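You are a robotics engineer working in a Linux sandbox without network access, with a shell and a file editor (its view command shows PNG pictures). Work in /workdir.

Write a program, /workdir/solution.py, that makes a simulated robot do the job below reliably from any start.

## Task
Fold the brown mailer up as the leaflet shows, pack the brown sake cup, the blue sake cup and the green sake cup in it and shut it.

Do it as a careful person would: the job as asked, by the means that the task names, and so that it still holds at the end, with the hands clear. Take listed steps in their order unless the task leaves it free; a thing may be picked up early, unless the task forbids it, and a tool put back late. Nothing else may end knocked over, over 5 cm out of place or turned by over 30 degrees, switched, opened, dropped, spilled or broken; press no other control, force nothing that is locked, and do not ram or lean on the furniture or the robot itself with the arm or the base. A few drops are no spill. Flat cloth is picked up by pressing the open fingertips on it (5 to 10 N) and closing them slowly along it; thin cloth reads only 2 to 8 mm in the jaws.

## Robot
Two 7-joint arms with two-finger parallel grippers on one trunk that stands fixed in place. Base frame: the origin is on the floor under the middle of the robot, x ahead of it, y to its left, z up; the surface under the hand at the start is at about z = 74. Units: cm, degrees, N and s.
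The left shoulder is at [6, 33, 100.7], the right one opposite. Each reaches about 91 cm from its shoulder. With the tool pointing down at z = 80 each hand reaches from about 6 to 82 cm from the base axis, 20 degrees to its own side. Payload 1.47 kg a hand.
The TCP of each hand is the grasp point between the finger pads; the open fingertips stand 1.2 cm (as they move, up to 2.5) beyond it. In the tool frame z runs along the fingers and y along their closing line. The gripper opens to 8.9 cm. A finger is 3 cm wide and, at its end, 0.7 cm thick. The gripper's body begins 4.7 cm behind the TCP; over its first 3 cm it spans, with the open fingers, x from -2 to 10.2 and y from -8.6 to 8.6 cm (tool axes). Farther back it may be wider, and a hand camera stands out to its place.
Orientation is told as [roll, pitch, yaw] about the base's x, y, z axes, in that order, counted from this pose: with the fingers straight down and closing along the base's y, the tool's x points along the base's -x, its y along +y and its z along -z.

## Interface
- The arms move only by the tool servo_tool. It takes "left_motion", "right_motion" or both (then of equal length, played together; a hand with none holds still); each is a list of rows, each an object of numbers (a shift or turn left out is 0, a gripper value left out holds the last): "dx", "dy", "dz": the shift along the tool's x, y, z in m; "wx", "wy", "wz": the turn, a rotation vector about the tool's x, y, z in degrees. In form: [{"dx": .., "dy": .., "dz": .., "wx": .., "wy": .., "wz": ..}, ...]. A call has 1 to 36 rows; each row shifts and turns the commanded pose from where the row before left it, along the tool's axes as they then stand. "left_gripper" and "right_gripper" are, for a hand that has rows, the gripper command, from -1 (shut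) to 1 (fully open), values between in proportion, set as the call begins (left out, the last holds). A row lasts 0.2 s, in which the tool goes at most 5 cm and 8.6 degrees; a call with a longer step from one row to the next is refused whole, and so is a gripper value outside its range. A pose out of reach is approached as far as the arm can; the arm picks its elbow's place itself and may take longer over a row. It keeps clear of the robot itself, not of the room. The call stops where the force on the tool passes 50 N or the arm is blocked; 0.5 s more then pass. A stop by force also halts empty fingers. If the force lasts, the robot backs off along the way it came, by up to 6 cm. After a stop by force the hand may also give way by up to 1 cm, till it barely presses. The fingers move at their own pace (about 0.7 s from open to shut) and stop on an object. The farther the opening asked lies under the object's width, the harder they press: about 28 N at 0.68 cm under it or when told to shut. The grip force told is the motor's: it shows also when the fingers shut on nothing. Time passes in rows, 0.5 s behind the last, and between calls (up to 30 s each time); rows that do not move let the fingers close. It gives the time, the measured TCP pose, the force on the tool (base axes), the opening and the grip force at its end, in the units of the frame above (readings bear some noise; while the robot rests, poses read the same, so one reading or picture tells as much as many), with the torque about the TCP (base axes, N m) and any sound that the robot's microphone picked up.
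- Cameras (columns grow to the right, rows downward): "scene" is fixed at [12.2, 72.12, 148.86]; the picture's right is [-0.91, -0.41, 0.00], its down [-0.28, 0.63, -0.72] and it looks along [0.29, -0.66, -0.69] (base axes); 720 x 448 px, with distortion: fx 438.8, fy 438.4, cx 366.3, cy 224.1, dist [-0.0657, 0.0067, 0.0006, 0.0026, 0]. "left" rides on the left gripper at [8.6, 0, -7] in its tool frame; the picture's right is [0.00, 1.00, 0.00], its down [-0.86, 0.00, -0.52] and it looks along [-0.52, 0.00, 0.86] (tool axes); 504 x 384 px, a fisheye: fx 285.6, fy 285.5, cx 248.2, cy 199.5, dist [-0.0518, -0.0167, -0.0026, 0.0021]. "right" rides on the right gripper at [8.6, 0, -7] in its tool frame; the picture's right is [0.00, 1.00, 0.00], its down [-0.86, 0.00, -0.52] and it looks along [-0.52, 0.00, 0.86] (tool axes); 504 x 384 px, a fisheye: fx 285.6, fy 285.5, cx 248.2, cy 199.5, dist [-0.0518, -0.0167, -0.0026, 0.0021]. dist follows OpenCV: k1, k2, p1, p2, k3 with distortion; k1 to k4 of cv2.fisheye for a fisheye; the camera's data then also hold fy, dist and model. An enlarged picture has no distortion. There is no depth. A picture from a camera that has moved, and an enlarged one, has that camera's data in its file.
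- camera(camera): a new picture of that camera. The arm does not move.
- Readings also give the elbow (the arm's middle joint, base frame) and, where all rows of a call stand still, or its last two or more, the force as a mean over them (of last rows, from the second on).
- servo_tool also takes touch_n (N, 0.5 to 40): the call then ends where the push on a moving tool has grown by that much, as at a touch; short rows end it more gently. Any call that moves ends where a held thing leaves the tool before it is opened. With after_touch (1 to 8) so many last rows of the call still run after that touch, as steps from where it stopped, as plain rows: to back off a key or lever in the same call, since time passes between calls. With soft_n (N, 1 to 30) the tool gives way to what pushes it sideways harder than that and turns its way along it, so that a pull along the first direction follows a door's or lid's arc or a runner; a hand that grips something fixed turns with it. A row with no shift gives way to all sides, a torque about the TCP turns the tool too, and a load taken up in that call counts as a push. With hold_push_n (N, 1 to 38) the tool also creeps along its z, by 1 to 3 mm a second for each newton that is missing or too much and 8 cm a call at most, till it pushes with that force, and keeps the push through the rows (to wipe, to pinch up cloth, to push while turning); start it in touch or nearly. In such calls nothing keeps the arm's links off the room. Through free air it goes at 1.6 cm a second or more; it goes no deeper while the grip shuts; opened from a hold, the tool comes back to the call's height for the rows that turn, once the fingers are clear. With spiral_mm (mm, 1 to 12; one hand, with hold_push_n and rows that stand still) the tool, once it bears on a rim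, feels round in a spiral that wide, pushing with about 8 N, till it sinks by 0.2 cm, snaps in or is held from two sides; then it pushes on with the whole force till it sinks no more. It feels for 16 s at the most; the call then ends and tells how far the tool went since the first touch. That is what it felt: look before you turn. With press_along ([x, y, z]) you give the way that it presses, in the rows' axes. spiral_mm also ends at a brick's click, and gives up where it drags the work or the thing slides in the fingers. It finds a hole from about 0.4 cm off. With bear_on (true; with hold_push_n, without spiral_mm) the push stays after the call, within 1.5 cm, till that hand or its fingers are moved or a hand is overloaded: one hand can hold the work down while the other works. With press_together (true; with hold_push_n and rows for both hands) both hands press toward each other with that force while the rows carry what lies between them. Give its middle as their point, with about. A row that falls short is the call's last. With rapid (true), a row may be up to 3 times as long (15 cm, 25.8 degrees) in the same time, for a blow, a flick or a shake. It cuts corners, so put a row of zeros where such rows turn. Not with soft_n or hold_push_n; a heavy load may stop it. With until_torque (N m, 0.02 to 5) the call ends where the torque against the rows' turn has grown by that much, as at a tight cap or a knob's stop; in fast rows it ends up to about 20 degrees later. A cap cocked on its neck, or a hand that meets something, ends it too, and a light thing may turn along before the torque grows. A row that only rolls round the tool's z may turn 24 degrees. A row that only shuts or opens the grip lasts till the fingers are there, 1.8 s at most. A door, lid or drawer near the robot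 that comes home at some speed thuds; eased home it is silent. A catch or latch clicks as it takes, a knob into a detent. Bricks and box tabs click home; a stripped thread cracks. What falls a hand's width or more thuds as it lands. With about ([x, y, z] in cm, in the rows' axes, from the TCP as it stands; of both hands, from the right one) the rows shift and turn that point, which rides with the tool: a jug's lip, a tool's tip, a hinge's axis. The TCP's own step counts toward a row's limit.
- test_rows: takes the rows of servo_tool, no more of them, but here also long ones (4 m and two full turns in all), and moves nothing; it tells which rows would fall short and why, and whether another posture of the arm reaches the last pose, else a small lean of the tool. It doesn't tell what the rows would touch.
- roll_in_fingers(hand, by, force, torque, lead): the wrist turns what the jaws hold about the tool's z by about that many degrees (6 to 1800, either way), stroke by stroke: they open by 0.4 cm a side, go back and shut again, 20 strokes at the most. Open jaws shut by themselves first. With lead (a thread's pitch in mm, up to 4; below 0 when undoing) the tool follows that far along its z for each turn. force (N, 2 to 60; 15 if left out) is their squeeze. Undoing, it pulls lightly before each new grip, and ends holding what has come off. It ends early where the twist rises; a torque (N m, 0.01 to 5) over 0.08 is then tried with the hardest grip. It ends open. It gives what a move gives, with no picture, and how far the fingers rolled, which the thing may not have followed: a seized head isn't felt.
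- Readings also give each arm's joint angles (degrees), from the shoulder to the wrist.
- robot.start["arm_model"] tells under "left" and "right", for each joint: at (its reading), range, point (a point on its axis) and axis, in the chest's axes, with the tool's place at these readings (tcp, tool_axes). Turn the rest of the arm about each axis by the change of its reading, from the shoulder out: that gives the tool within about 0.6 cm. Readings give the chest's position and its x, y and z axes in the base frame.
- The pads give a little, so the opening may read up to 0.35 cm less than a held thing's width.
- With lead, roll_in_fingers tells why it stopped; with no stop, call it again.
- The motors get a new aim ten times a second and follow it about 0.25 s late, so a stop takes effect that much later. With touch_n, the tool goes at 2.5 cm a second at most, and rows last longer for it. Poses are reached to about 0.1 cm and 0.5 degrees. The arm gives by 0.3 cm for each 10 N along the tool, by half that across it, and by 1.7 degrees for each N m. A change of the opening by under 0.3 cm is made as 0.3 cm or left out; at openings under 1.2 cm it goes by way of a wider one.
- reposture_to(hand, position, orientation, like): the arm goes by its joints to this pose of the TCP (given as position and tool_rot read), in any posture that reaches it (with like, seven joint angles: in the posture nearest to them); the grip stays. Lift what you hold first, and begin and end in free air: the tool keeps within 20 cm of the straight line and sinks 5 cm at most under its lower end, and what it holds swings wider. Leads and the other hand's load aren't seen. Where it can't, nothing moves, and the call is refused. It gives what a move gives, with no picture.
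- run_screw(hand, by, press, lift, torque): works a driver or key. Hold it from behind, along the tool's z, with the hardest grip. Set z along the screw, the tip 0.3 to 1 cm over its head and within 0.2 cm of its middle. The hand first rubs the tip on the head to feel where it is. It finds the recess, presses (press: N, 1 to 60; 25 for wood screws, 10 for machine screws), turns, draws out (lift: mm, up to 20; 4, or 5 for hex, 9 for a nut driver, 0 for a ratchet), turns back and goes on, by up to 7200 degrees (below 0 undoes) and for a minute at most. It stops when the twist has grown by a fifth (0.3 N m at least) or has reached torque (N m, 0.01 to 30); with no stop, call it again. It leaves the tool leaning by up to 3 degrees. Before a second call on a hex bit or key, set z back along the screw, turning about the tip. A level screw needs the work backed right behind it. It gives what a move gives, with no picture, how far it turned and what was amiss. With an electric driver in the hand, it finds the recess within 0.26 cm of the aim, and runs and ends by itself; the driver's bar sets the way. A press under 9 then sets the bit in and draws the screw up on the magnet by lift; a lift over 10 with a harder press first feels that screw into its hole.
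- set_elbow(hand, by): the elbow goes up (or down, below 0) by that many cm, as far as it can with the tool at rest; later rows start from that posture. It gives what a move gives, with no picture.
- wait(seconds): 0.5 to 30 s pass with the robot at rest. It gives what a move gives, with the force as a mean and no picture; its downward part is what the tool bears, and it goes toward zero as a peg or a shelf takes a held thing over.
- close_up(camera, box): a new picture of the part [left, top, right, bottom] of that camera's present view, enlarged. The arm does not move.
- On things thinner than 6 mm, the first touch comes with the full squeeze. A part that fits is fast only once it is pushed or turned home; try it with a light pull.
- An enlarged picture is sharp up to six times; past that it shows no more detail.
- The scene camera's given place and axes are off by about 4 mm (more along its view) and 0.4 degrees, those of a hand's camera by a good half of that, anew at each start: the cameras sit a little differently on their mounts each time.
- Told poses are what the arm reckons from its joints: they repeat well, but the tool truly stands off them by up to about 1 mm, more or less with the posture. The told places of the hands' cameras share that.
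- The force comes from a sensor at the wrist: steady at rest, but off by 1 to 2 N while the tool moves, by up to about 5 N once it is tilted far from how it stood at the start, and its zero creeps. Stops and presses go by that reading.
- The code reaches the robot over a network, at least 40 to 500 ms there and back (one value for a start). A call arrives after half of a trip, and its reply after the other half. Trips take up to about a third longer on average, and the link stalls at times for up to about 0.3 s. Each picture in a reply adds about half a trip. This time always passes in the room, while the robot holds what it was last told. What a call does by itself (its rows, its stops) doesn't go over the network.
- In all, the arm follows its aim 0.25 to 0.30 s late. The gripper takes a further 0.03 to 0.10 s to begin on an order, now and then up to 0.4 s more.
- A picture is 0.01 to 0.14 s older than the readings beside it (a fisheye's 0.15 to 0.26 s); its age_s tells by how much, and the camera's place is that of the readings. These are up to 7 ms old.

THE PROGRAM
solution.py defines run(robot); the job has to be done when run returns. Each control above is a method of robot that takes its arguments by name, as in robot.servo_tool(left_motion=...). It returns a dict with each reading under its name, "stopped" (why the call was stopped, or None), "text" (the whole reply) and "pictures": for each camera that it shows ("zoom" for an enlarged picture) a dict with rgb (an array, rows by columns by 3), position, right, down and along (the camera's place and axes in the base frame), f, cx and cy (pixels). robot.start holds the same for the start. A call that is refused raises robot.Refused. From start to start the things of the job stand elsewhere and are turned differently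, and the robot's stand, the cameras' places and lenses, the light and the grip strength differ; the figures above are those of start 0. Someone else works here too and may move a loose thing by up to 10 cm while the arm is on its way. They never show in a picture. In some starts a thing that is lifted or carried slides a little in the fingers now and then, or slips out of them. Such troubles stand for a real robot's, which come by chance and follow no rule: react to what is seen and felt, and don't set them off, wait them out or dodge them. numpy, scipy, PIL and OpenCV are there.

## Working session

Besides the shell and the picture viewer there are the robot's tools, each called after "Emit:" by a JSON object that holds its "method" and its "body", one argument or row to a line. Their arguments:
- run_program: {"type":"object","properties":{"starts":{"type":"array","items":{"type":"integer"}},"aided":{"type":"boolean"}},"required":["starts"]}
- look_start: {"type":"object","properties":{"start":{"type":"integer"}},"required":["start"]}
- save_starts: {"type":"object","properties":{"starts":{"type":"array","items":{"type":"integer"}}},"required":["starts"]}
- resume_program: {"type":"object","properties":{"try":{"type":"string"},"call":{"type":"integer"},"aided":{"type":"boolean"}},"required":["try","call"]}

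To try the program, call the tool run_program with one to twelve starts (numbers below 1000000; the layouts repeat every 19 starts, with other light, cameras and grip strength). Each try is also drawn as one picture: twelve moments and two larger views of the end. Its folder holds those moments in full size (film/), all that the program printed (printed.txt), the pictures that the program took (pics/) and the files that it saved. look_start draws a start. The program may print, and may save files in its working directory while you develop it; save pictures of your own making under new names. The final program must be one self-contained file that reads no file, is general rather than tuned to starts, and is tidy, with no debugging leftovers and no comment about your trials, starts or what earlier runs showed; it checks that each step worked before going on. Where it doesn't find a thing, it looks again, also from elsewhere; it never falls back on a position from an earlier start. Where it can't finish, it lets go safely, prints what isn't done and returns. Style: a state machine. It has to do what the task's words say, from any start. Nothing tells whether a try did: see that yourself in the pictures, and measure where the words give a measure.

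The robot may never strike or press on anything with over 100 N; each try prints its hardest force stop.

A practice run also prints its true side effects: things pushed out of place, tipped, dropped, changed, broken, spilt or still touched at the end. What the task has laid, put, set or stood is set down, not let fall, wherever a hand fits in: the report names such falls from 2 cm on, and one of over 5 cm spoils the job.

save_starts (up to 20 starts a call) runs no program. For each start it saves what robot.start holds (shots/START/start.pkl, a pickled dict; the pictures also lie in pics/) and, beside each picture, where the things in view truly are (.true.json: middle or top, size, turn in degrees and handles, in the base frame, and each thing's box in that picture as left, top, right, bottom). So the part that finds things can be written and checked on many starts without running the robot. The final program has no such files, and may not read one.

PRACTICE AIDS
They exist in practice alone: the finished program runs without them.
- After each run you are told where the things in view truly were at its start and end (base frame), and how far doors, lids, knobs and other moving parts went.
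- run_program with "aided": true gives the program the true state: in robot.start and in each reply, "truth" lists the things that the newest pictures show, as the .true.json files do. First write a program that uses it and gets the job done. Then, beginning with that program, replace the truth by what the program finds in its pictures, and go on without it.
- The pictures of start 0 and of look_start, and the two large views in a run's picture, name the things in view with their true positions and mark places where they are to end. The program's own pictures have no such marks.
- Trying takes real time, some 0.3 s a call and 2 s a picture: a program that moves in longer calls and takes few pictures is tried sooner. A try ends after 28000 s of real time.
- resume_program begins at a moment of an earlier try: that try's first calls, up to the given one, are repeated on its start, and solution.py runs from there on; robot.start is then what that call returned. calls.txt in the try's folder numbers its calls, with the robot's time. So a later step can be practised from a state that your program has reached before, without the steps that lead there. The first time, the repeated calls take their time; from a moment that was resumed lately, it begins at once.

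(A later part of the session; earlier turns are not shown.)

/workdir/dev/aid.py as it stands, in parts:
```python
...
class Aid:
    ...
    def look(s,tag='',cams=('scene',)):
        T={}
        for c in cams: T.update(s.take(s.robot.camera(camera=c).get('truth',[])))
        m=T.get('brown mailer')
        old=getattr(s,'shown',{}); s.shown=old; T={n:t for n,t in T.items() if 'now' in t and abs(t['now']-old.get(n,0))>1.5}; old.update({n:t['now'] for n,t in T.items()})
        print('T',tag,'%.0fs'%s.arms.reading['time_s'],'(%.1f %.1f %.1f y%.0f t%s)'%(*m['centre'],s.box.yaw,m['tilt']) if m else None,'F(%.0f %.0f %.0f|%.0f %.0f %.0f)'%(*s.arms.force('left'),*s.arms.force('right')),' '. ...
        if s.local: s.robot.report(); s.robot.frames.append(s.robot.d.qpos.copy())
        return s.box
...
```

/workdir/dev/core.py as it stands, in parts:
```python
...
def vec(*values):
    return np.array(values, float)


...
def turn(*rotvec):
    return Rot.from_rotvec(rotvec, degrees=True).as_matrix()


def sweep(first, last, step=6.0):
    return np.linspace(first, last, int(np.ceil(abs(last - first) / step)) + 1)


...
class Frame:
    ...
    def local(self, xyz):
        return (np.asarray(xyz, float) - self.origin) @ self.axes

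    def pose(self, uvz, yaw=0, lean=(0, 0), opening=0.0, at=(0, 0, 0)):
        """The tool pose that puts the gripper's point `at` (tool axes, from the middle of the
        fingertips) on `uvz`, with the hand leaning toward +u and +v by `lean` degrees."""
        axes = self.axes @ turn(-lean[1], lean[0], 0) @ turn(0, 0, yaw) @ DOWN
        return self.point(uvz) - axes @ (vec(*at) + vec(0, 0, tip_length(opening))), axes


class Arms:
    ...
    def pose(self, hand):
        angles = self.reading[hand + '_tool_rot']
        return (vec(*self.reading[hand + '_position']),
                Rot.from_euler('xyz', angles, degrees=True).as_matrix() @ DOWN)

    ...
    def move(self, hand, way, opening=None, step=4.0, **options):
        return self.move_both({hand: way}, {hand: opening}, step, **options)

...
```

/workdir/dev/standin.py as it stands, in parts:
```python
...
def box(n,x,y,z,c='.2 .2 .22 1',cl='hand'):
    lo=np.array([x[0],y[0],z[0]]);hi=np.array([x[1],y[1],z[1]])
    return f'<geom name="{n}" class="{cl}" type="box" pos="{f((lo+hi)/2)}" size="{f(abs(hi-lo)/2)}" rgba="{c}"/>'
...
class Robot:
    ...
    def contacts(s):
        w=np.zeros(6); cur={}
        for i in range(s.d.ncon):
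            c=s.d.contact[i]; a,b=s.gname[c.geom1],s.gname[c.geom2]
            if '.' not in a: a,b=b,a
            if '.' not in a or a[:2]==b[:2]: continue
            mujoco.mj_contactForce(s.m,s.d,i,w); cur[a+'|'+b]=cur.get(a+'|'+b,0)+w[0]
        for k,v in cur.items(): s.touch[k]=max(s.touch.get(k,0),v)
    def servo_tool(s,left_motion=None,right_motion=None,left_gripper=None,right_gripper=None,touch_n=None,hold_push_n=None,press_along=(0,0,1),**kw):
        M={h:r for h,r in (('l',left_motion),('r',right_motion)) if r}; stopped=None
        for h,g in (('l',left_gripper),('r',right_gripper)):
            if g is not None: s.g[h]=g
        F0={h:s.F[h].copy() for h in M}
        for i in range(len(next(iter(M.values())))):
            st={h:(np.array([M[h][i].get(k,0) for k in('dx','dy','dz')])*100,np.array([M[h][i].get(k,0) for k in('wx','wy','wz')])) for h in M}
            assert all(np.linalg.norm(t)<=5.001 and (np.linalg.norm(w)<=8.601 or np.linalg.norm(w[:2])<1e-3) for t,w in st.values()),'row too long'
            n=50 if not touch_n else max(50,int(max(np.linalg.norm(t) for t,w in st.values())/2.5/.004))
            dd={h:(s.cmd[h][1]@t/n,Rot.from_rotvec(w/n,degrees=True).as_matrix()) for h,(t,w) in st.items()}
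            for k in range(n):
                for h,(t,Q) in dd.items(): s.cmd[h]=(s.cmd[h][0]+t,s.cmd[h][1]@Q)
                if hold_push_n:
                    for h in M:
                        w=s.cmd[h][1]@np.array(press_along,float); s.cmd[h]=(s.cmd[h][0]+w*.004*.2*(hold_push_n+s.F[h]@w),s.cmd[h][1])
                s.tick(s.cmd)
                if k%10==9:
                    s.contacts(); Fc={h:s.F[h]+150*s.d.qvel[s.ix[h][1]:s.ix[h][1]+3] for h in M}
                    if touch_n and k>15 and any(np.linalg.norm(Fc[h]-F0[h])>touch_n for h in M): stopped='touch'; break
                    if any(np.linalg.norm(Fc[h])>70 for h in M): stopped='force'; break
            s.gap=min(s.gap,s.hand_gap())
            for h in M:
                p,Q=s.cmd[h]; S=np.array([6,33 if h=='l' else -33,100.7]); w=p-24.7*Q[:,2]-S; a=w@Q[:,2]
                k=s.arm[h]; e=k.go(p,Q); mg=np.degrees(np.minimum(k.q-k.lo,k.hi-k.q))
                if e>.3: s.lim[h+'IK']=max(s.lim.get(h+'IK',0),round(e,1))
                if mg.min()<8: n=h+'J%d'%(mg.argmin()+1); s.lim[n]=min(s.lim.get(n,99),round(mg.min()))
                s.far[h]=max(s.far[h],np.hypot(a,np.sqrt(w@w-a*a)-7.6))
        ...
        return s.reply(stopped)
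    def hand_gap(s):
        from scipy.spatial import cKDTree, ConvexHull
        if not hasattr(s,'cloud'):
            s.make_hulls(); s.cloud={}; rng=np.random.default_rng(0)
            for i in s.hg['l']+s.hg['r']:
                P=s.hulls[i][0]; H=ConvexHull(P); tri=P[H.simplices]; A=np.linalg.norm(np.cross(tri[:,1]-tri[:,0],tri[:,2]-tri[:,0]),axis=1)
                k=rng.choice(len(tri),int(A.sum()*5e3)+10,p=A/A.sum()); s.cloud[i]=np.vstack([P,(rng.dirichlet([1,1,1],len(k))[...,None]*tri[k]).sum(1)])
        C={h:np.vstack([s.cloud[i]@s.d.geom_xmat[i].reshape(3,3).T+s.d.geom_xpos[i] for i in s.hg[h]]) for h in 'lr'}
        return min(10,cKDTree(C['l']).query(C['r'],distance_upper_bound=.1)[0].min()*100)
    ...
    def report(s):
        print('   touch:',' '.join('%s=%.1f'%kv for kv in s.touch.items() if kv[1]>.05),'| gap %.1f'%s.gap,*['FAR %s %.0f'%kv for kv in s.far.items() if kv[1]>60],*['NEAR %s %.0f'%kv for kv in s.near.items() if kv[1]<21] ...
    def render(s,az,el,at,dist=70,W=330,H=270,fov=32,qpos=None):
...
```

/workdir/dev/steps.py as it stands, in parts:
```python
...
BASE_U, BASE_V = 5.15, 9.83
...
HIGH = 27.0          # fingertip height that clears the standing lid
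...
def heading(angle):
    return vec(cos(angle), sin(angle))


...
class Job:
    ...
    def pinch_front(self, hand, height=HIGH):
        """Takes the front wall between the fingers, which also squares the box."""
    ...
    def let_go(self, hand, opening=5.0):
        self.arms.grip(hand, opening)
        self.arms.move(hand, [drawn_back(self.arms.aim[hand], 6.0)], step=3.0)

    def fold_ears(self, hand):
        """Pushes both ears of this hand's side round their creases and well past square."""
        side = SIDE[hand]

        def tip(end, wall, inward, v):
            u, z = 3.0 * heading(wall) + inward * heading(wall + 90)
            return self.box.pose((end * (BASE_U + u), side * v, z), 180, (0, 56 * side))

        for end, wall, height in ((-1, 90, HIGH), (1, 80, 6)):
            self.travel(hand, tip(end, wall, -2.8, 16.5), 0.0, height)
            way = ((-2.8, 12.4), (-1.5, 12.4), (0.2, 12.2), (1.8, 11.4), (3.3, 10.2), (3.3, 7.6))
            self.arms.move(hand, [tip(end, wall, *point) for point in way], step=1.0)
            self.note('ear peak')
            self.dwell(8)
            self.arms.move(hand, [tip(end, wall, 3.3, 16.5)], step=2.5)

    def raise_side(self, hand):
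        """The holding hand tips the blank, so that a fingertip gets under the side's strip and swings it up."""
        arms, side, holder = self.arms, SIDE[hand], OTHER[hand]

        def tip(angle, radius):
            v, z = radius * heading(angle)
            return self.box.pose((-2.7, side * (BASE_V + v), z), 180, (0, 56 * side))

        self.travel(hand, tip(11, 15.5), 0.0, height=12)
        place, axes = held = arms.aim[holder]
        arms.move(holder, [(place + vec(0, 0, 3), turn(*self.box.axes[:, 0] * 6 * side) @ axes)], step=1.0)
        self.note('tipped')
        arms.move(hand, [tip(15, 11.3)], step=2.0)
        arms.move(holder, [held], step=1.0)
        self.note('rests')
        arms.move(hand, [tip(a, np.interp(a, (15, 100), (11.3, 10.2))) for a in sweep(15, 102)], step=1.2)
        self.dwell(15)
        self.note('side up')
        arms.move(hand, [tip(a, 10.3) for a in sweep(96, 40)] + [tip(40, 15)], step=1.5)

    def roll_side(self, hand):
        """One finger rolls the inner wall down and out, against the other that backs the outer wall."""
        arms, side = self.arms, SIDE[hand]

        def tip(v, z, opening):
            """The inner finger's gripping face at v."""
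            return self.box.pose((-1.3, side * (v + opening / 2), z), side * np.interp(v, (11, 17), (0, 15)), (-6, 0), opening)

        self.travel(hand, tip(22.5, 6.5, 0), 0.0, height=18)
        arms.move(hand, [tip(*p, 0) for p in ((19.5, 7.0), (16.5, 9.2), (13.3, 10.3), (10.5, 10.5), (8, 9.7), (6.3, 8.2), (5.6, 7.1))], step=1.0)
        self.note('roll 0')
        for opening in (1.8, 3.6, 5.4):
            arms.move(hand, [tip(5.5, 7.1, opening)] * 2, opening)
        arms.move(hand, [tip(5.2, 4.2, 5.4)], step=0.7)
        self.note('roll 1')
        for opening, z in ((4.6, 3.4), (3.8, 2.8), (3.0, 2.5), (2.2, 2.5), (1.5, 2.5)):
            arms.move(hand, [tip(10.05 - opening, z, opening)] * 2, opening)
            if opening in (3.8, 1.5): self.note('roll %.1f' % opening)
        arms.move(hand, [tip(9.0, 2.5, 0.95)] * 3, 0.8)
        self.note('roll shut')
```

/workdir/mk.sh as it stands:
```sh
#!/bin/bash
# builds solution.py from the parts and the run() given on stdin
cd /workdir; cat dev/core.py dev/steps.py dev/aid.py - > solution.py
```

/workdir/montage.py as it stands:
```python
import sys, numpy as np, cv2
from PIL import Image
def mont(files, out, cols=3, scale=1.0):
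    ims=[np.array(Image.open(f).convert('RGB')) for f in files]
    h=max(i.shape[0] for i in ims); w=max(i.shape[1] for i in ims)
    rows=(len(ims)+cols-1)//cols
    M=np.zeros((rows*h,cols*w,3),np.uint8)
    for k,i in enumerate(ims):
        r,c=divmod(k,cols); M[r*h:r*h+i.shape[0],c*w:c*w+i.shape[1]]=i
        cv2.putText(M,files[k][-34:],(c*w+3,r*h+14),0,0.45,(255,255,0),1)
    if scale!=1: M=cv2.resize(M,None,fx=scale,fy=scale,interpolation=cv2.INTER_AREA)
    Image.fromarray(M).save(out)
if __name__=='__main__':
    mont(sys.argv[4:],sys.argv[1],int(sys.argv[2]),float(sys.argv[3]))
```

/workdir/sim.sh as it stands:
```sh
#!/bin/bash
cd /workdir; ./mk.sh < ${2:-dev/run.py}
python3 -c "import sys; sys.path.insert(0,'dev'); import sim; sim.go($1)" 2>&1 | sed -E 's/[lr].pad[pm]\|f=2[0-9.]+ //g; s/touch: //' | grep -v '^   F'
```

Emit:
{"method": "run_program", "body": {
  "starts": [0],
  "aided": true
}}

```text
start 0: the program ran to its end; ended at 477 s after 213 calls; force stops 0; side effects: cup box front is still touched; cup box right inner is still touched; cup box left inner is still touched; picture: runs/023_start0/film.png
truly, at the start (base frame, cm): brown mailer middle [34.2, 15.7, 74.1], turned -75.0 degrees; sake cup middle [47.5, -21.8, 76.8], turned -96.0 degrees; brown mailer inside top [34.6, 15.8, 74.3], turned -75.0 degrees; sake cup middle [39.0, -20.9, 76.8], turned -96.0 degrees; sake cup middle [30.6, -19.9, 76.8], turned -96.0 degrees; brown mailer right back ear middle [45.1, 6.4, 74.1], turned to 0.0 degrees (shut 90.0, open 0.0); brown mailer back wall middle [42.2, 17.8, 74.1], turned to -0.0 degrees (shut 90.0, open 0.0); brown mailer right lid wing middle [52.9, 9.3, 74.1], turned to 0.0 degrees (shut 90.0, open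 0.0); brown mailer lid middle [50.1, 19.9, 74.1], turned to -0.0 degrees (shut 90.0, open 0.0); brown mailer right outer wall middle [37.6, 3.1, 74.1], turned to -0.0 degrees (shut 90.0, open 0.0); order board middle [39.0, -20.9, 74.4], turned -96.0 degrees; brown mailer right wall top middle [38.5, -0.3, 74.1], turned to -0.0 degrees (shut 90.0, open 0.0); brown mailer right inner wall middle [39.4, -3.5, 74.1], turned to -0.0 degrees (shut 90.0, open 0.0); brown mailer tuck flap middle [57.6, 22.0, 74.1], turned to -0.0 degrees (shut 90.0, open 0.0); brown mailer right front ear middle [29.4, 2.2, 74.1], turned to -0.0 degrees (shut 90.0, open 0.0); brown mailer front wall middle [26.2, 13.5, 74.1], turned to 0.0 degrees (shut 90.0, open 0.0)
truly, at the end (base frame, cm): brown mailer middle [42.9, 6.9, 74.2], turned -90.0 degrees; brown mailer inside top [43.3, 6.9, 74.3], turned -90.0 degrees; sake cup middle [39.0, -20.9, 76.8], turned -96.0 degrees; sake cup middle [30.6, -19.9, 76.8], turned -96.0 degrees; brown mailer left inner wall middle [42.9, 20.1, 82.2], turned to 19.6 degrees (shut 90.0, open 0.0); brown mailer right front ear middle [40.1, -2.8, 77.2], turned to 84.6 degrees (shut 90.0, open 0.0); brown mailer front wall middle [37.8, 6.9, 77.3], turned to 90.0 degrees (shut 90.0, open 0.0); brown mailer left front ear middle [40.0, 16.6, 77.2], turned to 85.7 degrees (shut 90.0, open 0.0); brown mailer left wall top middle [42.9, 21.2, 79.0], turned to 44.1 degrees (shut 90.0, open 0.0); brown mailer left outer wall middle [42.9, 19.0, 76.4], turned to 45.7 degrees (shut 90.0, open 0.0); brown mailer left back ear middle [47.1, 17.1, 77.7], turned to 72.2 degrees (shut 90.0, open 0.0); brown mailer right outer wall middle [43.0, -5.8, 75.4], turned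 to 22.4 degrees (shut 90.0, open 0.0); brown mailer left lid wing middle [50.7, 17.5, 85.2], turned to 38.1 degrees (shut 90.0, open 0.0); brown mailer right back ear middle [47.1, -2.8, 77.8], turned to 82.3 degrees (shut 90.0, open 0.0); brown mailer right inner wall middle [43.0, -9.1, 80.3], turned to 13.6 degrees (shut 90.0, open 0.0); brown mailer right wall top middle [43.0, -8.8, 76.9], turned to 50.4 degrees (shut 90.0, open 0.0)
truly, parts that move: brown mailer right back ear turns from 90 (shut) to 0 (open) degrees: 0 at the start, -4.5 to 139.4 on the way, 82.3 at the end; brown mailer back wall turns from 90 (shut) to 0 (open) degrees: -0 at the start, -0 to 137.7 on the way, 69.5 at the end; brown mailer right lid wing turns from 90 (shut) to 0 (open) degrees: 0 at the start, 0 to 78.9 on the way, 53.6 at the end; brown mailer lid turns from 90 (shut) to 0 (open) degrees: -0 at the start, -1.1 to 14.5 on the way, -0.3 at the end; brown mailer right outer wall turns from 90 (shut) to 0 (open) degrees: -0 at the start, -0.3 to 90.4 on the way, 22.4 at the end; brown mailer right wall top turns from 90 (shut) to 0 (open) degrees: -0 at the start, -0.4 to 51.9 on the way, 50.4 at the end; brown mailer right inner wall turns from 90 (shut) to 0 (open) degrees: -0 at the start, -0 to 17.6 on the way, 13.6 at the end; brown mailer tuck flap turns from 90 (shut) to 0 (open) degrees: -0 at the start, -0 to 66.2 on the way, 30.4 at the end
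ped in row 4 (right hand): the held thing left the tool; the commanded pose is now the measured one
T lift_flap 161s (35.2 15.4 74.2 y2 t0) F(0 0 1|0 -0 0) tuck=31
  r 267.0 [ -0.06 -16.19   3.14] F [ 0.6 -0.4  0.2] e0.7/0 o 7.31 stopped in row 4 (right hand): the held thing left the tool; the commanded pose is now the measured one
T fold_back_wall 268s (35.1 15.4 74.1 y2 t0) F(0 0 0|1 -0 0) b=80
T pinched 279s (35.1 15.3 74.2 y2 t0) F(1 0 1|1 -0 0) b=79 f=90
T slid 282s (42.0 19.9 74.2 y0 t0) F(0 0 1|1 -0 0) b=76
T ear peak 292s (41.9 19.9 74.2 y0 t0) F(2 1 1|-0 -1 0) Lfe=139
T ear peak 308s (42.4 19.7 74.5 y-1 t2) F(1 3 -0|0 -4 1) b=82 Lbe=128 Lfe=82 Llidw=67
T L ears 319s (42.0 20.0 74.4 y0 t1) F(1 0 0|0 -0 1) b=80 Lbe=76 Llidw=38
T swap 329s (42.0 19.9 74.4 y0 t1) F(1 1 1|0 -1 0) 
T ear peak 338s (42.0 20.0 74.4 y0 t1) F(0 1 0|2 -2 1) Rfe=143
T ear peak 355s (42.2 20.1 74.5 y1 t1) F(1 3 1|1 -4 -0) Rbe=136 Rfe=85 Rlidw=77
T R ears 366s (42.0 19.9 74.4 y0 t1) F(1 0 0|1 -1 1) Rbe=82 Rlidw=45
T tipped 370s (41.8 19.4 76.8 y0 t16) F(1 -0 0|1 -0 1) b=77 f=75 Lout=2
T rests 373s (42.0 20.0 74.4 y0 t2) F(1 0 1|0 -1 0) f=88 Rin=7 Rout=16 Rtop=8
T side up 378s (42.0 20.0 74.4 y0 t1) F(0 3 0|1 -3 1) b=67 Rbe=90 Rfe=90 Rin=12 Rlidw=54 Rout=90 Rtop=24
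T R up 398s (42.0 20.0 74.4 y0 t1) F(0 0 1|1 -0 1) Rbe=82 Rfe=86 Rin=1 Rout=50 Rtop=11
T tipped 415s (43.0 7.7 77.9 y0 t8) F(1 0 0|0 -1 0) Rin=16 Rout=22 Rtop=48
T rests 418s (43.1 7.2 74.5 y0 t2) F(1 0 -1|0 0 4) Lin=6 Lout=13 Ltop=7
T side up 422s (43.1 7.0 74.4 y0 t2) F(1 4 1|0 -2 5) Lbe=90 Lfe=90 Lin=11 Lout=90 Ltop=24
T L up 442s (43.1 7.1 74.4 y0 t1) F(1 0 -0|0 -2 4) Lfe=86 Lin=1 Lout=51 Ltop=11
T roll 0 453s (43.1 7.0 74.3 y0 t1) F(0 1 3|1 0 4) Lfe=90 Lin=41 Lout=90 Ltop=54
T roll 1 459s (43.0 6.9 74.1 y0 t0) F(2 1 5|-0 -2 4) f=90 Lbe=115 Lfe=87 Lin=34 Lout=64 Ltop=78 Rout=19 Rtop=52
  l 462.4 [-1.23  7.8   3.71] F [0.  0.5 4.4] e0.3/0 o 4.99 stopped in row 2 (left hand): the held thing left the tool; the commanded pose is now the measured one
T roll 3.8 465s (42.9 7.0 74.1 y0 t0) F(1 -2 6|1 1 -1) Lbe=91 Lin=36 Lout=53 Rin=14
T roll 1.5 468s (42.9 7.0 74.2 y0 t0) F(1 0 10|0 -0 0) b=69 Lbe=75 Lfe=85 Lout=44
T roll shut 470s (42.9 7.0 74.2 y0 t0) F(0 0 12|0 -1 3) Lbe=73 Rout=21
  l 473.8 [-1.14  9.2   3.24] F [0.2 0.6 3.4] e0.8/1 o 3.36 stopped in row 3 (left hand): the held thing left the tool; the commanded pose is now the measured one
T L rolled 476s (42.9 6.9 74.2 y0 t0) F(1 0 0|1 -0 1) Lin=20 Lout=46 Ltop=45
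```

View /workdir/runs/023_start0/film.png

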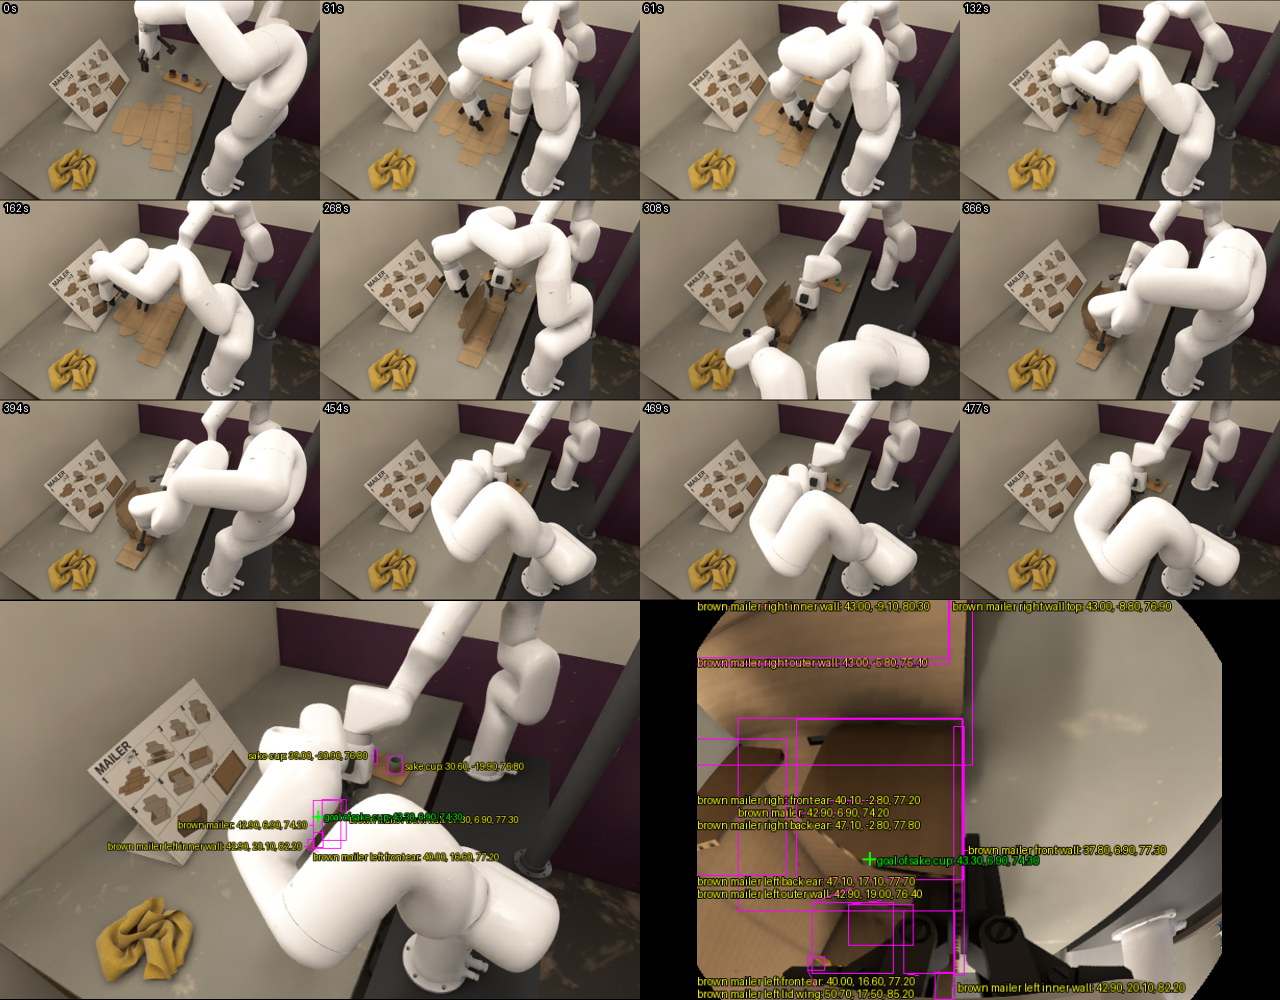

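```bash
cd /workdir; head -8 runs/023_start0/printed.txt | cut -c1-160; awk '{printf "%s:%s%s ", $1,$2,($4=="camera"?"c":($4=="wait"?"w":""))}' runs/023_start0/calls.txt | tr ' ' '\n' | awk -F: '$2+0>262' | grep -v c | tr '\n' ' '; ls runs/023_start0/pics | grep png | tr '\n' ' '
```

```text
T centred 19s (35.2 15.4 74.2 y2 t0) F(0 0 0|0 -0 0) 
T fold_front_wall 113s (35.2 15.4 74.2 y1 t0) F(0 -0 0|0 0 0) f=84
  r 160.2 [13.9  -0.8   2.67] F [ 0.4 -0.2  0.2] e1.5/0 o 2.99 stopped in row 4 (right hand): the held thing left the tool; the commanded pose is now the measur
T lift_flap 161s (35.2 15.4 74.2 y2 t0) F(0 0 1|0 -0 0) tuck=31
  r 267.0 [ -0.06 -16.19   3.14] F [ 0.6 -0.4  0.2] e0.7/0 o 7.31 stopped in row 4 (right hand): the held thing left the tool; the commanded pose is now the mea
T fold_back_wall 268s (35.1 15.4 74.1 y2 t0) F(0 0 0|1 -0 0) b=80
T pinched 279s (35.1 15.3 74.2 y2 t0) F(1 0 1|1 -0 0) b=79 f=90
T slid 282s (42.0 19.9 74.2 y0 t0) F(0 0 1|1 -0 0) b=76
76:265.7 77:267.0 78:267.9 82:271.6 83:272.5 84:276.0 85:277.5 86:279.4 90:281.9 94:286.9 95:291.6 99:300.9w 100:302.4 101:304.2 102:308.1 106:317.4w 107:318.9 111:323.3 112:324.6 113:326.2 114:327.9 115:329.0 119:334.6 120:338.5 124:347.8w 125:349.3 126:351.1 127:355.0 131:364.4w 132:365.9 136:368.6 137:369.9 141:371.9 142:373.2 146:377.7 147:393.4w 151:397.8 155:401.9 156:403.2 157:404.9 158:406.6 159:407.7 160:410.1 161:413.4 162:414.7 166:416.6 167:417.9 171:422.5 172:438.1w 176:442.5 180:448.0 181:453.3 185:455.1 186:456.1 187:457.2 188:459.4 192:462.4 193:463.5 194:464.6 198:466.4 199:467.4 200:468.5 204:470.4 208:473.8 209:475.1 210:476.1 000_left.png 000_right.png 000_scene.png 009_left.png 010_right.png 011_scene.png 042_left.png 044_right.png 045_scene.png 074_left.png 075_right.png 076_scene.png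 101_left.png 102_right.png 103_scene.png 109_left.png 110_right.png 111_scene.png 113_left.png 114_right.png 115_scene.png 118_left.png 119_right.png 120_scene.png 126_left.png 127_right.png 128_scene.png 131_left.png 132_right.png 133_scene.png 139_left.png 140_right.png 141_scene.png 144_left.png 145_right.png 146_scene.png 151_left.png 152_right.png 153_scene.png 156_left.png 157_right.png 158_scene.png 161_left.png 162_right.png 163_scene.png 166_left.png 167_right.png 168_scene.png 171_left.png 173_right.png 174_scene.png 176_left.png 177_right.png 178_scene.png 187_left.png 188_right.png 189_scene.png 192_left.png 193_right.png 194_scene.png 197_left.png 198_right.png 199_scene.png 201_left.png 202_right.png 203_scene.png 206_left.png 207_right.png 208_scene.png 213_left.png 214_right.png 215_scene.png 219_left.png 220_right.png 221_scene.png 225_left.png 226_right.png 227_scene.png 229_left.png 230_right.png 231_scene.png 235_left.png 236_right.png 237_scene.png 
```

```bash
cd /workdir
P=runs/023_start0/pics; python3 montage.py tmp/m.png 3 0.85 $P/126_left.png $P/127_right.png $P/213_left.png $P/214_right.png $P/219_left.png $P/225_left.png
```

```text
(no output)
```

View /workdir/tmp/m.png

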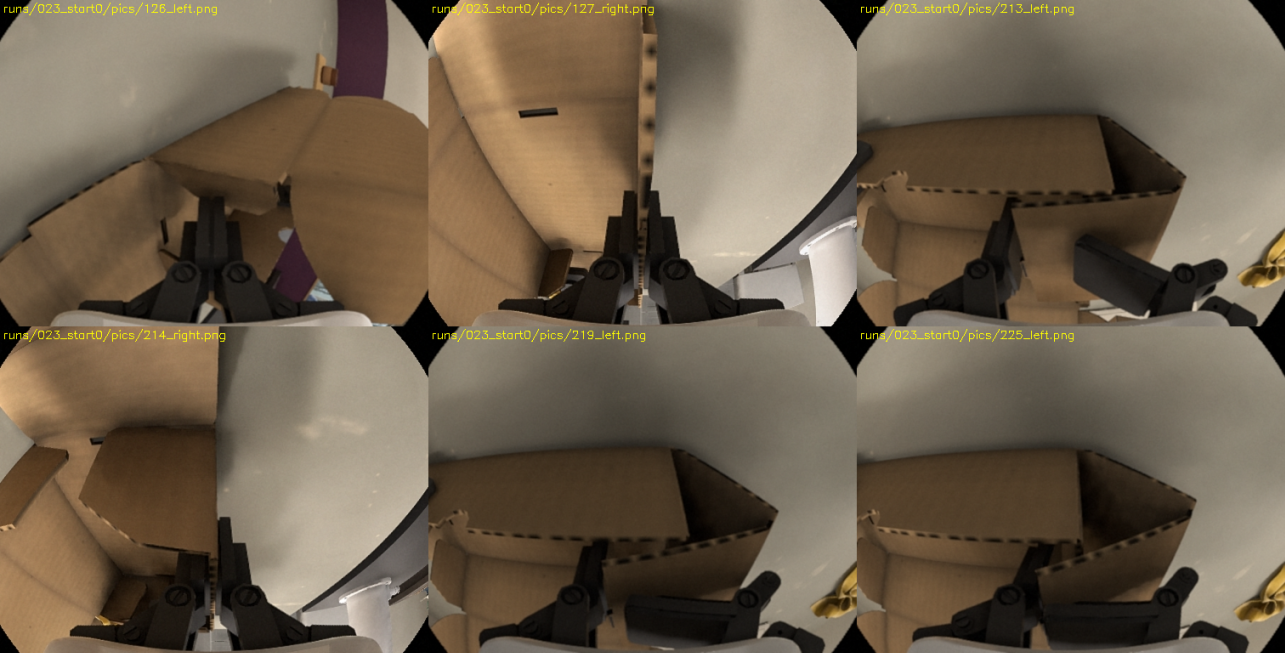

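```bash
cd /workdir && python3 - <<'E'
s=open('dev/steps.py').read()
i=s.index("        arms.move(hand, [tip(*p, 0) for p in ((19.5, 7.0)"); k=s.index("        self.note('roll shut')")
s=s[:i]+'''        way = ((19.5, 7.0), (16.5, 9.2), (13.3, 10.3), (10.5, 10.5), (8, 9.8), (6.0, 8.3))
        arms.move(hand, [tip(*p, 0) for p in way], step=1.0)
        for opening in (2.1, 4.2, 6.3):
            arms.move(hand, [tip(5.8, 8.3, opening)] * 2, opening)
        self.note('roll 0')
        arms.move(hand, [tip(5.5, 5.3, 6.3)], step=0.7)
        self.note('roll 1')
        for opening, backing, z in ((5.5, 11.0, 4.8), (4.7, 10.3, 4.1), (3.9, 10.05, 3.4), (3.1, 10.05, 3.0),
                                    (2.3, 10.05, 3.0), (1.5, 10.05, 3.0)):
            arms.move(hand, [tip(backing - opening, z, opening)] * 2, opening)
            if opening in (3.9, 1.5): self.note('roll %.1f' % opening)
        arms.move(hand, [tip(9.0, 3.0, 0.95)] * 3, 0.8)
'''+s[k:]
open('dev/steps.py','w').write(s)
E
cat > /tmp/r.py <<'E'
def run(robot):
    j=Job(robot); A=j.arms; aid=Aid(robot,A); j.box=aid.box
    def note(tag): return aid.look(tag,('left','right','scene'))
    j.note=note
    j.pinch_front('right'); note('pinched')
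    j.fold_ears('left'); note('L ears')
E
./sim.sh "ctr=(42,20),yaw=0,preset={'f':85,'b':88,'tuck':30},cols=4,views=((160,25),),sheet=dict(fov=42,W=330,H=270)" /tmp/r.py | cut -c1-200
```

```text
T pinched 7s (42.0 20.0 74.2 y0 t0) F(-0 -0 0|-0 -0 0) b=86 f=90 tuck=29
   | gap 4.5 
T ear peak 16s (42.0 19.8 74.2 y0 t0) F(1 2 -0|-1 -2 1) b=84 Lfe=140
   l.padp|Lfe=3.6 | gap 8.3 
  l 22.0 [4.13 8.9  3.41] F [21.4 30.   7.1] e2.0/0 o -0.0 
T ear peak 22s (40.7 18.5 74.5 y1 t2) F(21 30 7|-17 -23 10) b=108 f=91 Lbe=27 Lfe=75 Lout=-8 Ltop=6 lid=-11 Rout=2 tuck=19
   r.padp|f=38.1 l.padp|Lfe=2.1 l.padp|Lbe=36.0 l.padm|Lbe=7.4 r.body|tuck=1.3 | gap 10.0 
T L ears 23s (42.0 19.9 74.4 y0 t1) F(0 -0 0|-0 -0 0) b=85 f=90 Lbe=5 Lout=-1 Ltop=0 lid=-0
   r.padp|f=37.5 l.padp|Lbe=14.3 l.padm|Lbe=11.2 r.body|tuck=1.8 | gap 10.0 
```

```bash
cd /workdir && python3 - <<'E'
s=open('dev/steps.py').read()
s=s.replace("u, z = 3.0 * heading(wall) + inward * heading(wall + 90)","u, z = 2.1 * heading(wall) + inward * heading(wall + 90)")
s=s.replace("side * v, z), 180, (0, 56 * side))\n\n        for end","side * v, max(z, 2.0)), 90 * side, (-8 * end, 54 * side))\n\n        for end")
s=s.replace("((-2.8, 12.4), (-1.5, 12.4), (0.2, 12.2), (1.8, 11.4), (3.3, 10.2), (3.3, 7.6))","((-2.8, 12.6), (-1.4, 12.6), (0.6, 12.6), (1.9, 12.0), (2.8, 11.0), (3.0, 8.2))")
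s=s.replace("tip(end, wall, 3.3, 16.5)], step=2.5","tip(end, wall, 3.0, 16.5)], step=2.0")
open('dev/steps.py','w').write(s)
E
cat >> /tmp/r.py <<'E'
    j.pinch_front('left',height=16); j.let_go('right'); note('swap')
    j.fold_ears('right'); note('R ears')
    j.raise_side('right'); note('R up')
    j.roll_side('right'); j.let_go('right',3); note('R rolled')
E
./sim.sh "ctr=(42,20),yaw=0,preset={'f':85,'b':88,'tuck':30},cols=5,views=((170,25),),sheet=dict(fov=42,W=270,H=220)" /tmp/r.py | cut -c1-200
```

```text
T pinched 7s (42.0 20.0 74.2 y0 t0) F(-0 -0 0|-0 -0 0) b=86 f=90 tuck=29
   | gap 4.5 
T ear peak 15s (42.0 19.8 74.2 y0 t0) F(0 2 -1|-0 -2 1) b=84 Lfe=130
   l.ribm|Lfe=1.8 l.padm|Lfe=3.2 l.padp|Lfe=2.7 | gap 9.9 
T ear peak 21s (42.0 19.7 74.2 y-0 t0) F(-0 2 -0|-0 -3 1) b=83 Lbe=126 Lfe=69
   r.padp|f=34.8 l.padp|Lfe=1.1 l.padm|Lfe=0.3 l.ribp|Lbe=5.7 l.padp|Lbe=24.6 r.body|tuck=0.1 l.padm|Lbe=6.0 | gap 10.0 
T L ears 22s (42.0 19.9 74.2 y-0 t0) F(-0 -0 0|0 -0 0) b=76 Lbe=67
   l.padm|Lbe=1.0 l.padp|Lbe=0.2 | gap 10.0 
T swap 30s (42.0 19.9 74.2 y0 t0) F(0 0 0|-0 0 -0) tuck=28
   | gap 6.3 
T ear peak 39s (42.0 20.0 74.2 y0 t0) F(-0 2 1|0 -2 -0) Rfe=132
   r.ribp|Rfe=1.9 r.padp|Rfe=3.0 r.padm|Rfe=3.9 | gap 9.3 
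T ear peak 45s (42.1 20.2 74.2 y1 t0) F(0 3 0|-0 -3 -1) b=84 Rbe=128 Rfe=71
   r.padm|Rfe=1.6 r.padp|Rfe=0.3 r.ribm|Rbe=2.2 r.padm|Rbe=3.3 r.padp|Rbe=3.9 | gap 10.0 
T R ears 47s (42.0 20.0 74.2 y0 t0) F(0 0 0|-0 0 0) b=77 Rbe=68
   r.padp|Rbe=1.1 r.padm|Rbe=0.2 | gap 10.0 
T tipped 51s (41.9 19.3 76.6 y-1 t14) F(-0 0 -0|0 -0 0) f=77 Lout=3
   | gap 10.0 
T rests 53s (42.0 19.8 74.3 y0 t1) F(-0 -1 4|-0 -0 -1) f=88 Lout=0 Rin=10 Rout=12 Rtop=12
   r.ribm|Rin=1.1 r.linkm|Rin=5.1 | gap 10.0 
T side up 56s (42.0 19.9 74.3 y-0 t1) F(0 -0 0|-0 -0 -0) Rin=-1 Rout=-2 Rtop=30
   r.ribm|Rin=2.0 r.padm|Rin=2.2 r.padp|Rin=1.3 | gap 10.0 
T R up 60s (42.0 19.9 74.2 y-0 t0) F(-0 -0 0|-0 -0 -0) 
   | gap 10.0 
T roll 0 71s (42.0 19.9 74.2 y0 t0) F(-0 -0 0|-0 0 0) tuck=26
   | gap 3.9 
T roll 1 72s (42.0 19.9 74.2 y0 t0) F(-0 -0 0|0 -0 0) 
   | gap 4.1 
T roll 3.9 74s (42.0 19.9 74.2 y-0 t0) F(-0 0 0|0 -0 0) Rfe=86
   r.padm|Rfe=0.7 | gap 4.6 
T roll 1.5 77s (42.0 19.9 74.2 y0 t0) F(-0 0 0|-0 -0 -0) 
   r.padm|Rfe=0.6 | gap 6.6 
T roll shut 78s (42.0 19.9 74.2 y0 t0) F(-0 0 0|-0 -0 0) Rfe=88
   r.padm|Rfe=0.5 | gap 7.7 
T R rolled 79s (42.0 19.9 74.2 y0 t0) F(-0 0 0|0 -0 -0) Rfe=71 Rout=-0
   r.padm|Rfe=0.4 | gap 6.5 
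```

```bash
cd /workdir && python3 - <<'E'
s=open('dev/steps.py').read()
s=s.replace("""        place, axes = held = arms.aim[holder]
        arms.move(holder, [(place + vec(0, 0, 3), turn(*self.box.axes[:, 0] * 6 * side) @ axes)], step=1.0)
""","""        place, axes = held = arms.aim[holder]
        roll, pivot = turn(*self.box.axes[:, 0] * 6 * side), self.box.origin
        arms.move(holder, [(pivot + roll @ (place - pivot) + vec(0, 0, 3.6), roll @ axes)], step=0.7)
""")
s=s.replace("tip(11, 15.5)","tip(9.5, 15.5)").replace("tip(15, 11.3)","tip(12, 11.8)").replace("arms.move(holder, [held], step=1.0)","arms.move(holder, [held], step=0.7)")
s=s.replace("np.interp(a, (15, 100), (11.3, 10.2))) for a in sweep(15, 102)","np.interp(a, (12, 22, 35, 100), (11.8, 11.5, 10.9, 10.2))) for a in sweep(12, 102)")
open('dev/steps.py','w').write(s)
s=open('dev/standin.py').read()
s=s.replace("                    if touch_n and k>15","                    s.fmax=max(getattr(s,'fmax',0),*(np.linalg.norm(Fc[h]) for h in M))\n                    if touch_n and k>15")
s=s.replace("'| gap %.1f'%s.gap,","'| gap %.1f Fmax %.0f'%(s.gap,getattr(s,'fmax',0)),").replace("s.lim={}; s.touch={};","s.lim={}; s.fmax=0; s.touch={};")
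s=s.replace("s.contacts(); Fc={h:s.F[h]+150*s.d.qvel[s.ix[h][1]:s.ix[h][1]+3] for h in M}","s.contacts(); Fc={h:s.hand_force(h) for h in M}")
s=s.replace("    def hand_gap(s):","""    def hand_force(s,h):
        a=s.ix[h][1]; f=s.d.qfrc_constraint[a:a+3].copy(); s.ff=getattr(s,'ff',{}); s.ff[h]=.5*s.ff.get(h,f)+.5*f; return s.ff[h]
    def hand_gap(s):""")
s=s.replace("F0={h:s.F[h].copy() for h in M}","F0={h:s.hand_force(h).copy() for h in M}")
open('dev/standin.py','w').write(s)
E
cat > /tmp/r2.py <<'E'
def run(robot):
    j=Job(robot); A=j.arms; aid=Aid(robot,A); j.box=aid.box
    j.pinch_front('right')
    import sys
    old=robot.hand_gap
    def hg():
        d=robot.d; h=robot.cmd['l']; p=j.box.local(h[0]+h[1][:,2]*2.43)
        if p[0]>1 and p[2]<5 and p[1]<13: print(np.round(p,1),'b %.0f e %.0f'%tuple(np.degrees(d.joint(n).qpos[0]) for n in('b','Lbe')),np.round(robot.hand_force('l'),1),[ (robot.gname[c.geom1],robot.gname[c.geom2]) for c in d.contact[:d.ncon] if 'Lbe' in (robot.gname[c.geom1],robot.gname[c.geom2])][::2])
        return old()
    robot.hand_gap=hg
    j.fold_ears('left')
E
./sim.sh "ctr=(42,20),yaw=0,preset={'f':85,'b':88,'tuck':30},views=None" /tmp/r2.py | cut -c1-200
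```

```text
[ 8.3 12.6  2. ] b 84 e -0 [ 0.  0. -0.] []
[ 7.6 12.6  2. ] b 84 e -0 [ 0.  0. -0.] []
[ 6.9 12.6  2. ] b 84 e 3 [0.3 0.1 0.1] [('l.ribp', 'Lbe')]
[ 5.9 12.6  2.1] b 84 e 11 [ 0.9 -0.1 -0.3] [('l.ribp', 'Lbe')]
[ 4.9 12.6  2.2] b 94 e 14 [ 1.8 -0.  -0.3] [('l.ribp', 'Lbe')]
[ 4.3 12.3  2.3] b 97 e 23 [3.7 2.  0.4] [('Lout', 'Lbe')]
[ 3.6 12.   2.4] b 97 e 31 [4.7 2.8 0.8] [('Lout', 'Lbe')]
[ 3.2 11.5  2.5] b 97 e 35 [7.4 7.6 1.8] [('Lout', 'Lbe')]
[ 2.8 11.   2.6] b 97 e 37 [ 9.7 12.1  2.7] [('Lout', 'Lbe')]
[ 2.7 10.1  2.6] b 93 e 61 [4.6 6.7 0.2] [('l.padp', 'Lbe')]
[2.6 9.1 2.6] b 92 e 104 [ 1.5  5.9 -0.3] [('l.padm', 'Lbe')]
[2.6 8.2 2.6] b 85 e 124 [ 0.   0.3 -0. ] []
[2.6 9.9 2.6] b 77 e 106 [-0.5  0.6  0.1] [('l.padm', 'Lbe')]
[ 2.6 11.5  2.6] b 76 e 82 [ 0.   0.2 -0.1] [('l.padp', 'Lbe')]
```

```bash
cd /workdir && python3 - <<'E'
s=open('dev/steps.py').read()
s=s.replace("""            u, z = 2.1 * heading(wall) + inward * heading(wall + 90)
            return self.box.pose((end * (BASE_U + u), side * v, max(z, 2.0)), 90 * side, (-8 * end, 54 * side))
""","""            lean = np.interp(inward, (0.6, 3.0), (98 - wall, -6))
            return self.box.pose((end * (BASE_U - inward), side * v, 1.9 + max(inward, 0) / 6), 90 * side, (end * lean, 54 * side))
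""")
s=s.replace("((-1, 90, HIGH), (1, 80, 6))","((-1, 90, HIGH), (1, 85, 6))")
s=s.replace("((-2.8, 12.6), (-1.4, 12.6), (0.6, 12.6), (1.9, 12.0), (2.8, 11.0), (3.0, 8.2))","((-3.0, 12.7), (-1.4, 12.7), (0.4, 12.5), (1.5, 11.8), (2.4, 10.8), (2.8, 9.8), (2.8, 8.2))")
s=s.replace("tip(end, wall, -2.8, 16.5)","tip(end, wall, -3.0, 16.5)").replace("(0.6, 3.0), (98","(0.6, 2.8), (98").replace("tip(end, wall, 3.0, 16.5)], step=2.0","tip(end, wall, 2.8, 16.5)], step=2.0")
open('dev/steps.py','w').write(s)
E
./sim.sh "ctr=(42,20),yaw=0,preset={'f':85,'b':88,'tuck':30},cols=5,views=((170,25),),sheet=dict(fov=42,W=270,H=220)" /tmp/r.py | cut -c1-200
```

```text
T pinched 7s (42.0 20.0 74.2 y0 t0) F(-0 -0 0|-0 -0 0) b=86 f=90 tuck=29
   | gap 4.5 Fmax 0 
T ear peak 15s (42.0 19.8 74.2 y0 t0) F(1 2 -1|-0 -2 1) Lfe=133
   l.ribm|Lfe=1.9 l.padm|Lfe=3.4 l.padp|Lfe=3.1 | gap 9.9 Fmax 3 {'lJ7': 0, 'lIK': np.float64(0.6)}
T ear peak 21s (42.0 19.7 74.2 y-0 t0) F(-0 2 -0|0 -2 0) b=82 Lbe=125 Lfe=71
   r.padp|f=35.4 l.padp|Lfe=1.8 l.padm|Lfe=0.2 l.ribp|Lbe=4.1 l.padp|Lbe=28.9 r.body|tuck=0.2 l.padm|Lbe=6.6 | gap 10.0 Fmax 30 
T L ears 23s (42.0 19.9 74.2 y-0 t0) F(-0 -0 0|0 -0 0) b=77 Lbe=66
   l.padm|Lbe=1.0 l.padp|Lbe=0.3 | gap 10.0 Fmax 1 
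T swap 31s (42.0 19.9 74.2 y0 t0) F(0 0 0|-0 0 -0) tuck=28
   | gap 6.3 Fmax 0 
T ear peak 39s (42.0 20.0 74.2 y0 t0) F(-0 2 1|1 -2 -0) Rfe=135
   r.ribp|Rfe=2.0 r.padp|Rfe=3.3 r.padm|Rfe=3.6 | gap 9.3 Fmax 4 {'rJ7': 7}
T ear peak 46s (42.1 20.1 74.2 y0 t0) F(0 2 0|-0 -2 -1) b=85 Rbe=129 Rfe=73
   l.padm|f=31.0 r.padm|Rfe=1.2 r.padp|Rfe=0.2 r.ribm|Rbe=2.0 r.padm|Rbe=8.9 r.cam|Rlidw=1.8 r.padp|Rbe=4.6 | gap 10.0 Fmax 8 
T R ears 47s (42.0 19.9 74.2 y0 t0) F(0 0 0|-0 0 0) b=78 Rbe=69
   r.padp|Rbe=1.1 r.padm|Rbe=0.4 | gap 10.0 Fmax 2 
T tipped 52s (41.9 19.9 76.6 y-1 t14) F(0 0 -0|0 0 -0) f=77 Lout=3
   | gap 10.0 Fmax 0 
T rests 54s (42.0 19.9 74.2 y0 t1) F(-0 -0 2|-0 -0 -1) f=89 Lout=0 Rin=8 Rout=12 Rtop=9
   r.ribm|Rin=0.8 | gap 10.0 Fmax 2 
T side up 58s (42.0 19.9 74.3 y0 t1) F(-0 0 0|-0 -0 -0) Rin=-1 Rout=-2 Rtop=32
   r.ribm|Rin=2.3 r.padm|Rin=2.6 r.padp|Rin=1.6 | gap 10.0 Fmax 3 
T R up 62s (42.0 19.9 74.2 y0 t1) F(0 -0 0|-0 -0 -0) 
   | gap 10.0 Fmax 0 
T roll 0 73s (42.0 19.9 74.2 y0 t1) F(0 -0 0|-0 0 0) tuck=26
   | gap 3.9 Fmax 0 
T roll 1 74s (42.0 19.9 74.2 y0 t1) F(0 -0 0|0 -0 0) 
   | gap 4.1 Fmax 0 
T roll 3.9 76s (42.0 19.9 74.2 y0 t1) F(-0 0 0|0 -0 0) Rfe=86 Rout=-1
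   r.padm|Rfe=0.5 | gap 4.6 Fmax 0 
T roll 1.5 78s (42.0 19.9 74.2 y0 t1) F(-0 0 0|-0 -0 -0) 
   r.padm|Rfe=0.6 | gap 6.6 Fmax 0 
T roll shut 79s (42.0 19.9 74.2 y0 t1) F(-0 0 0|-0 -0 0) Rfe=88
   r.padm|Rfe=0.4 | gap 7.7 Fmax 0 
T R rolled 81s (42.0 19.9 74.2 y0 t1) F(-0 0 0|0 -0 -0) Rfe=73
   r.padm|Rfe=0.8 | gap 6.5 Fmax 0 
```

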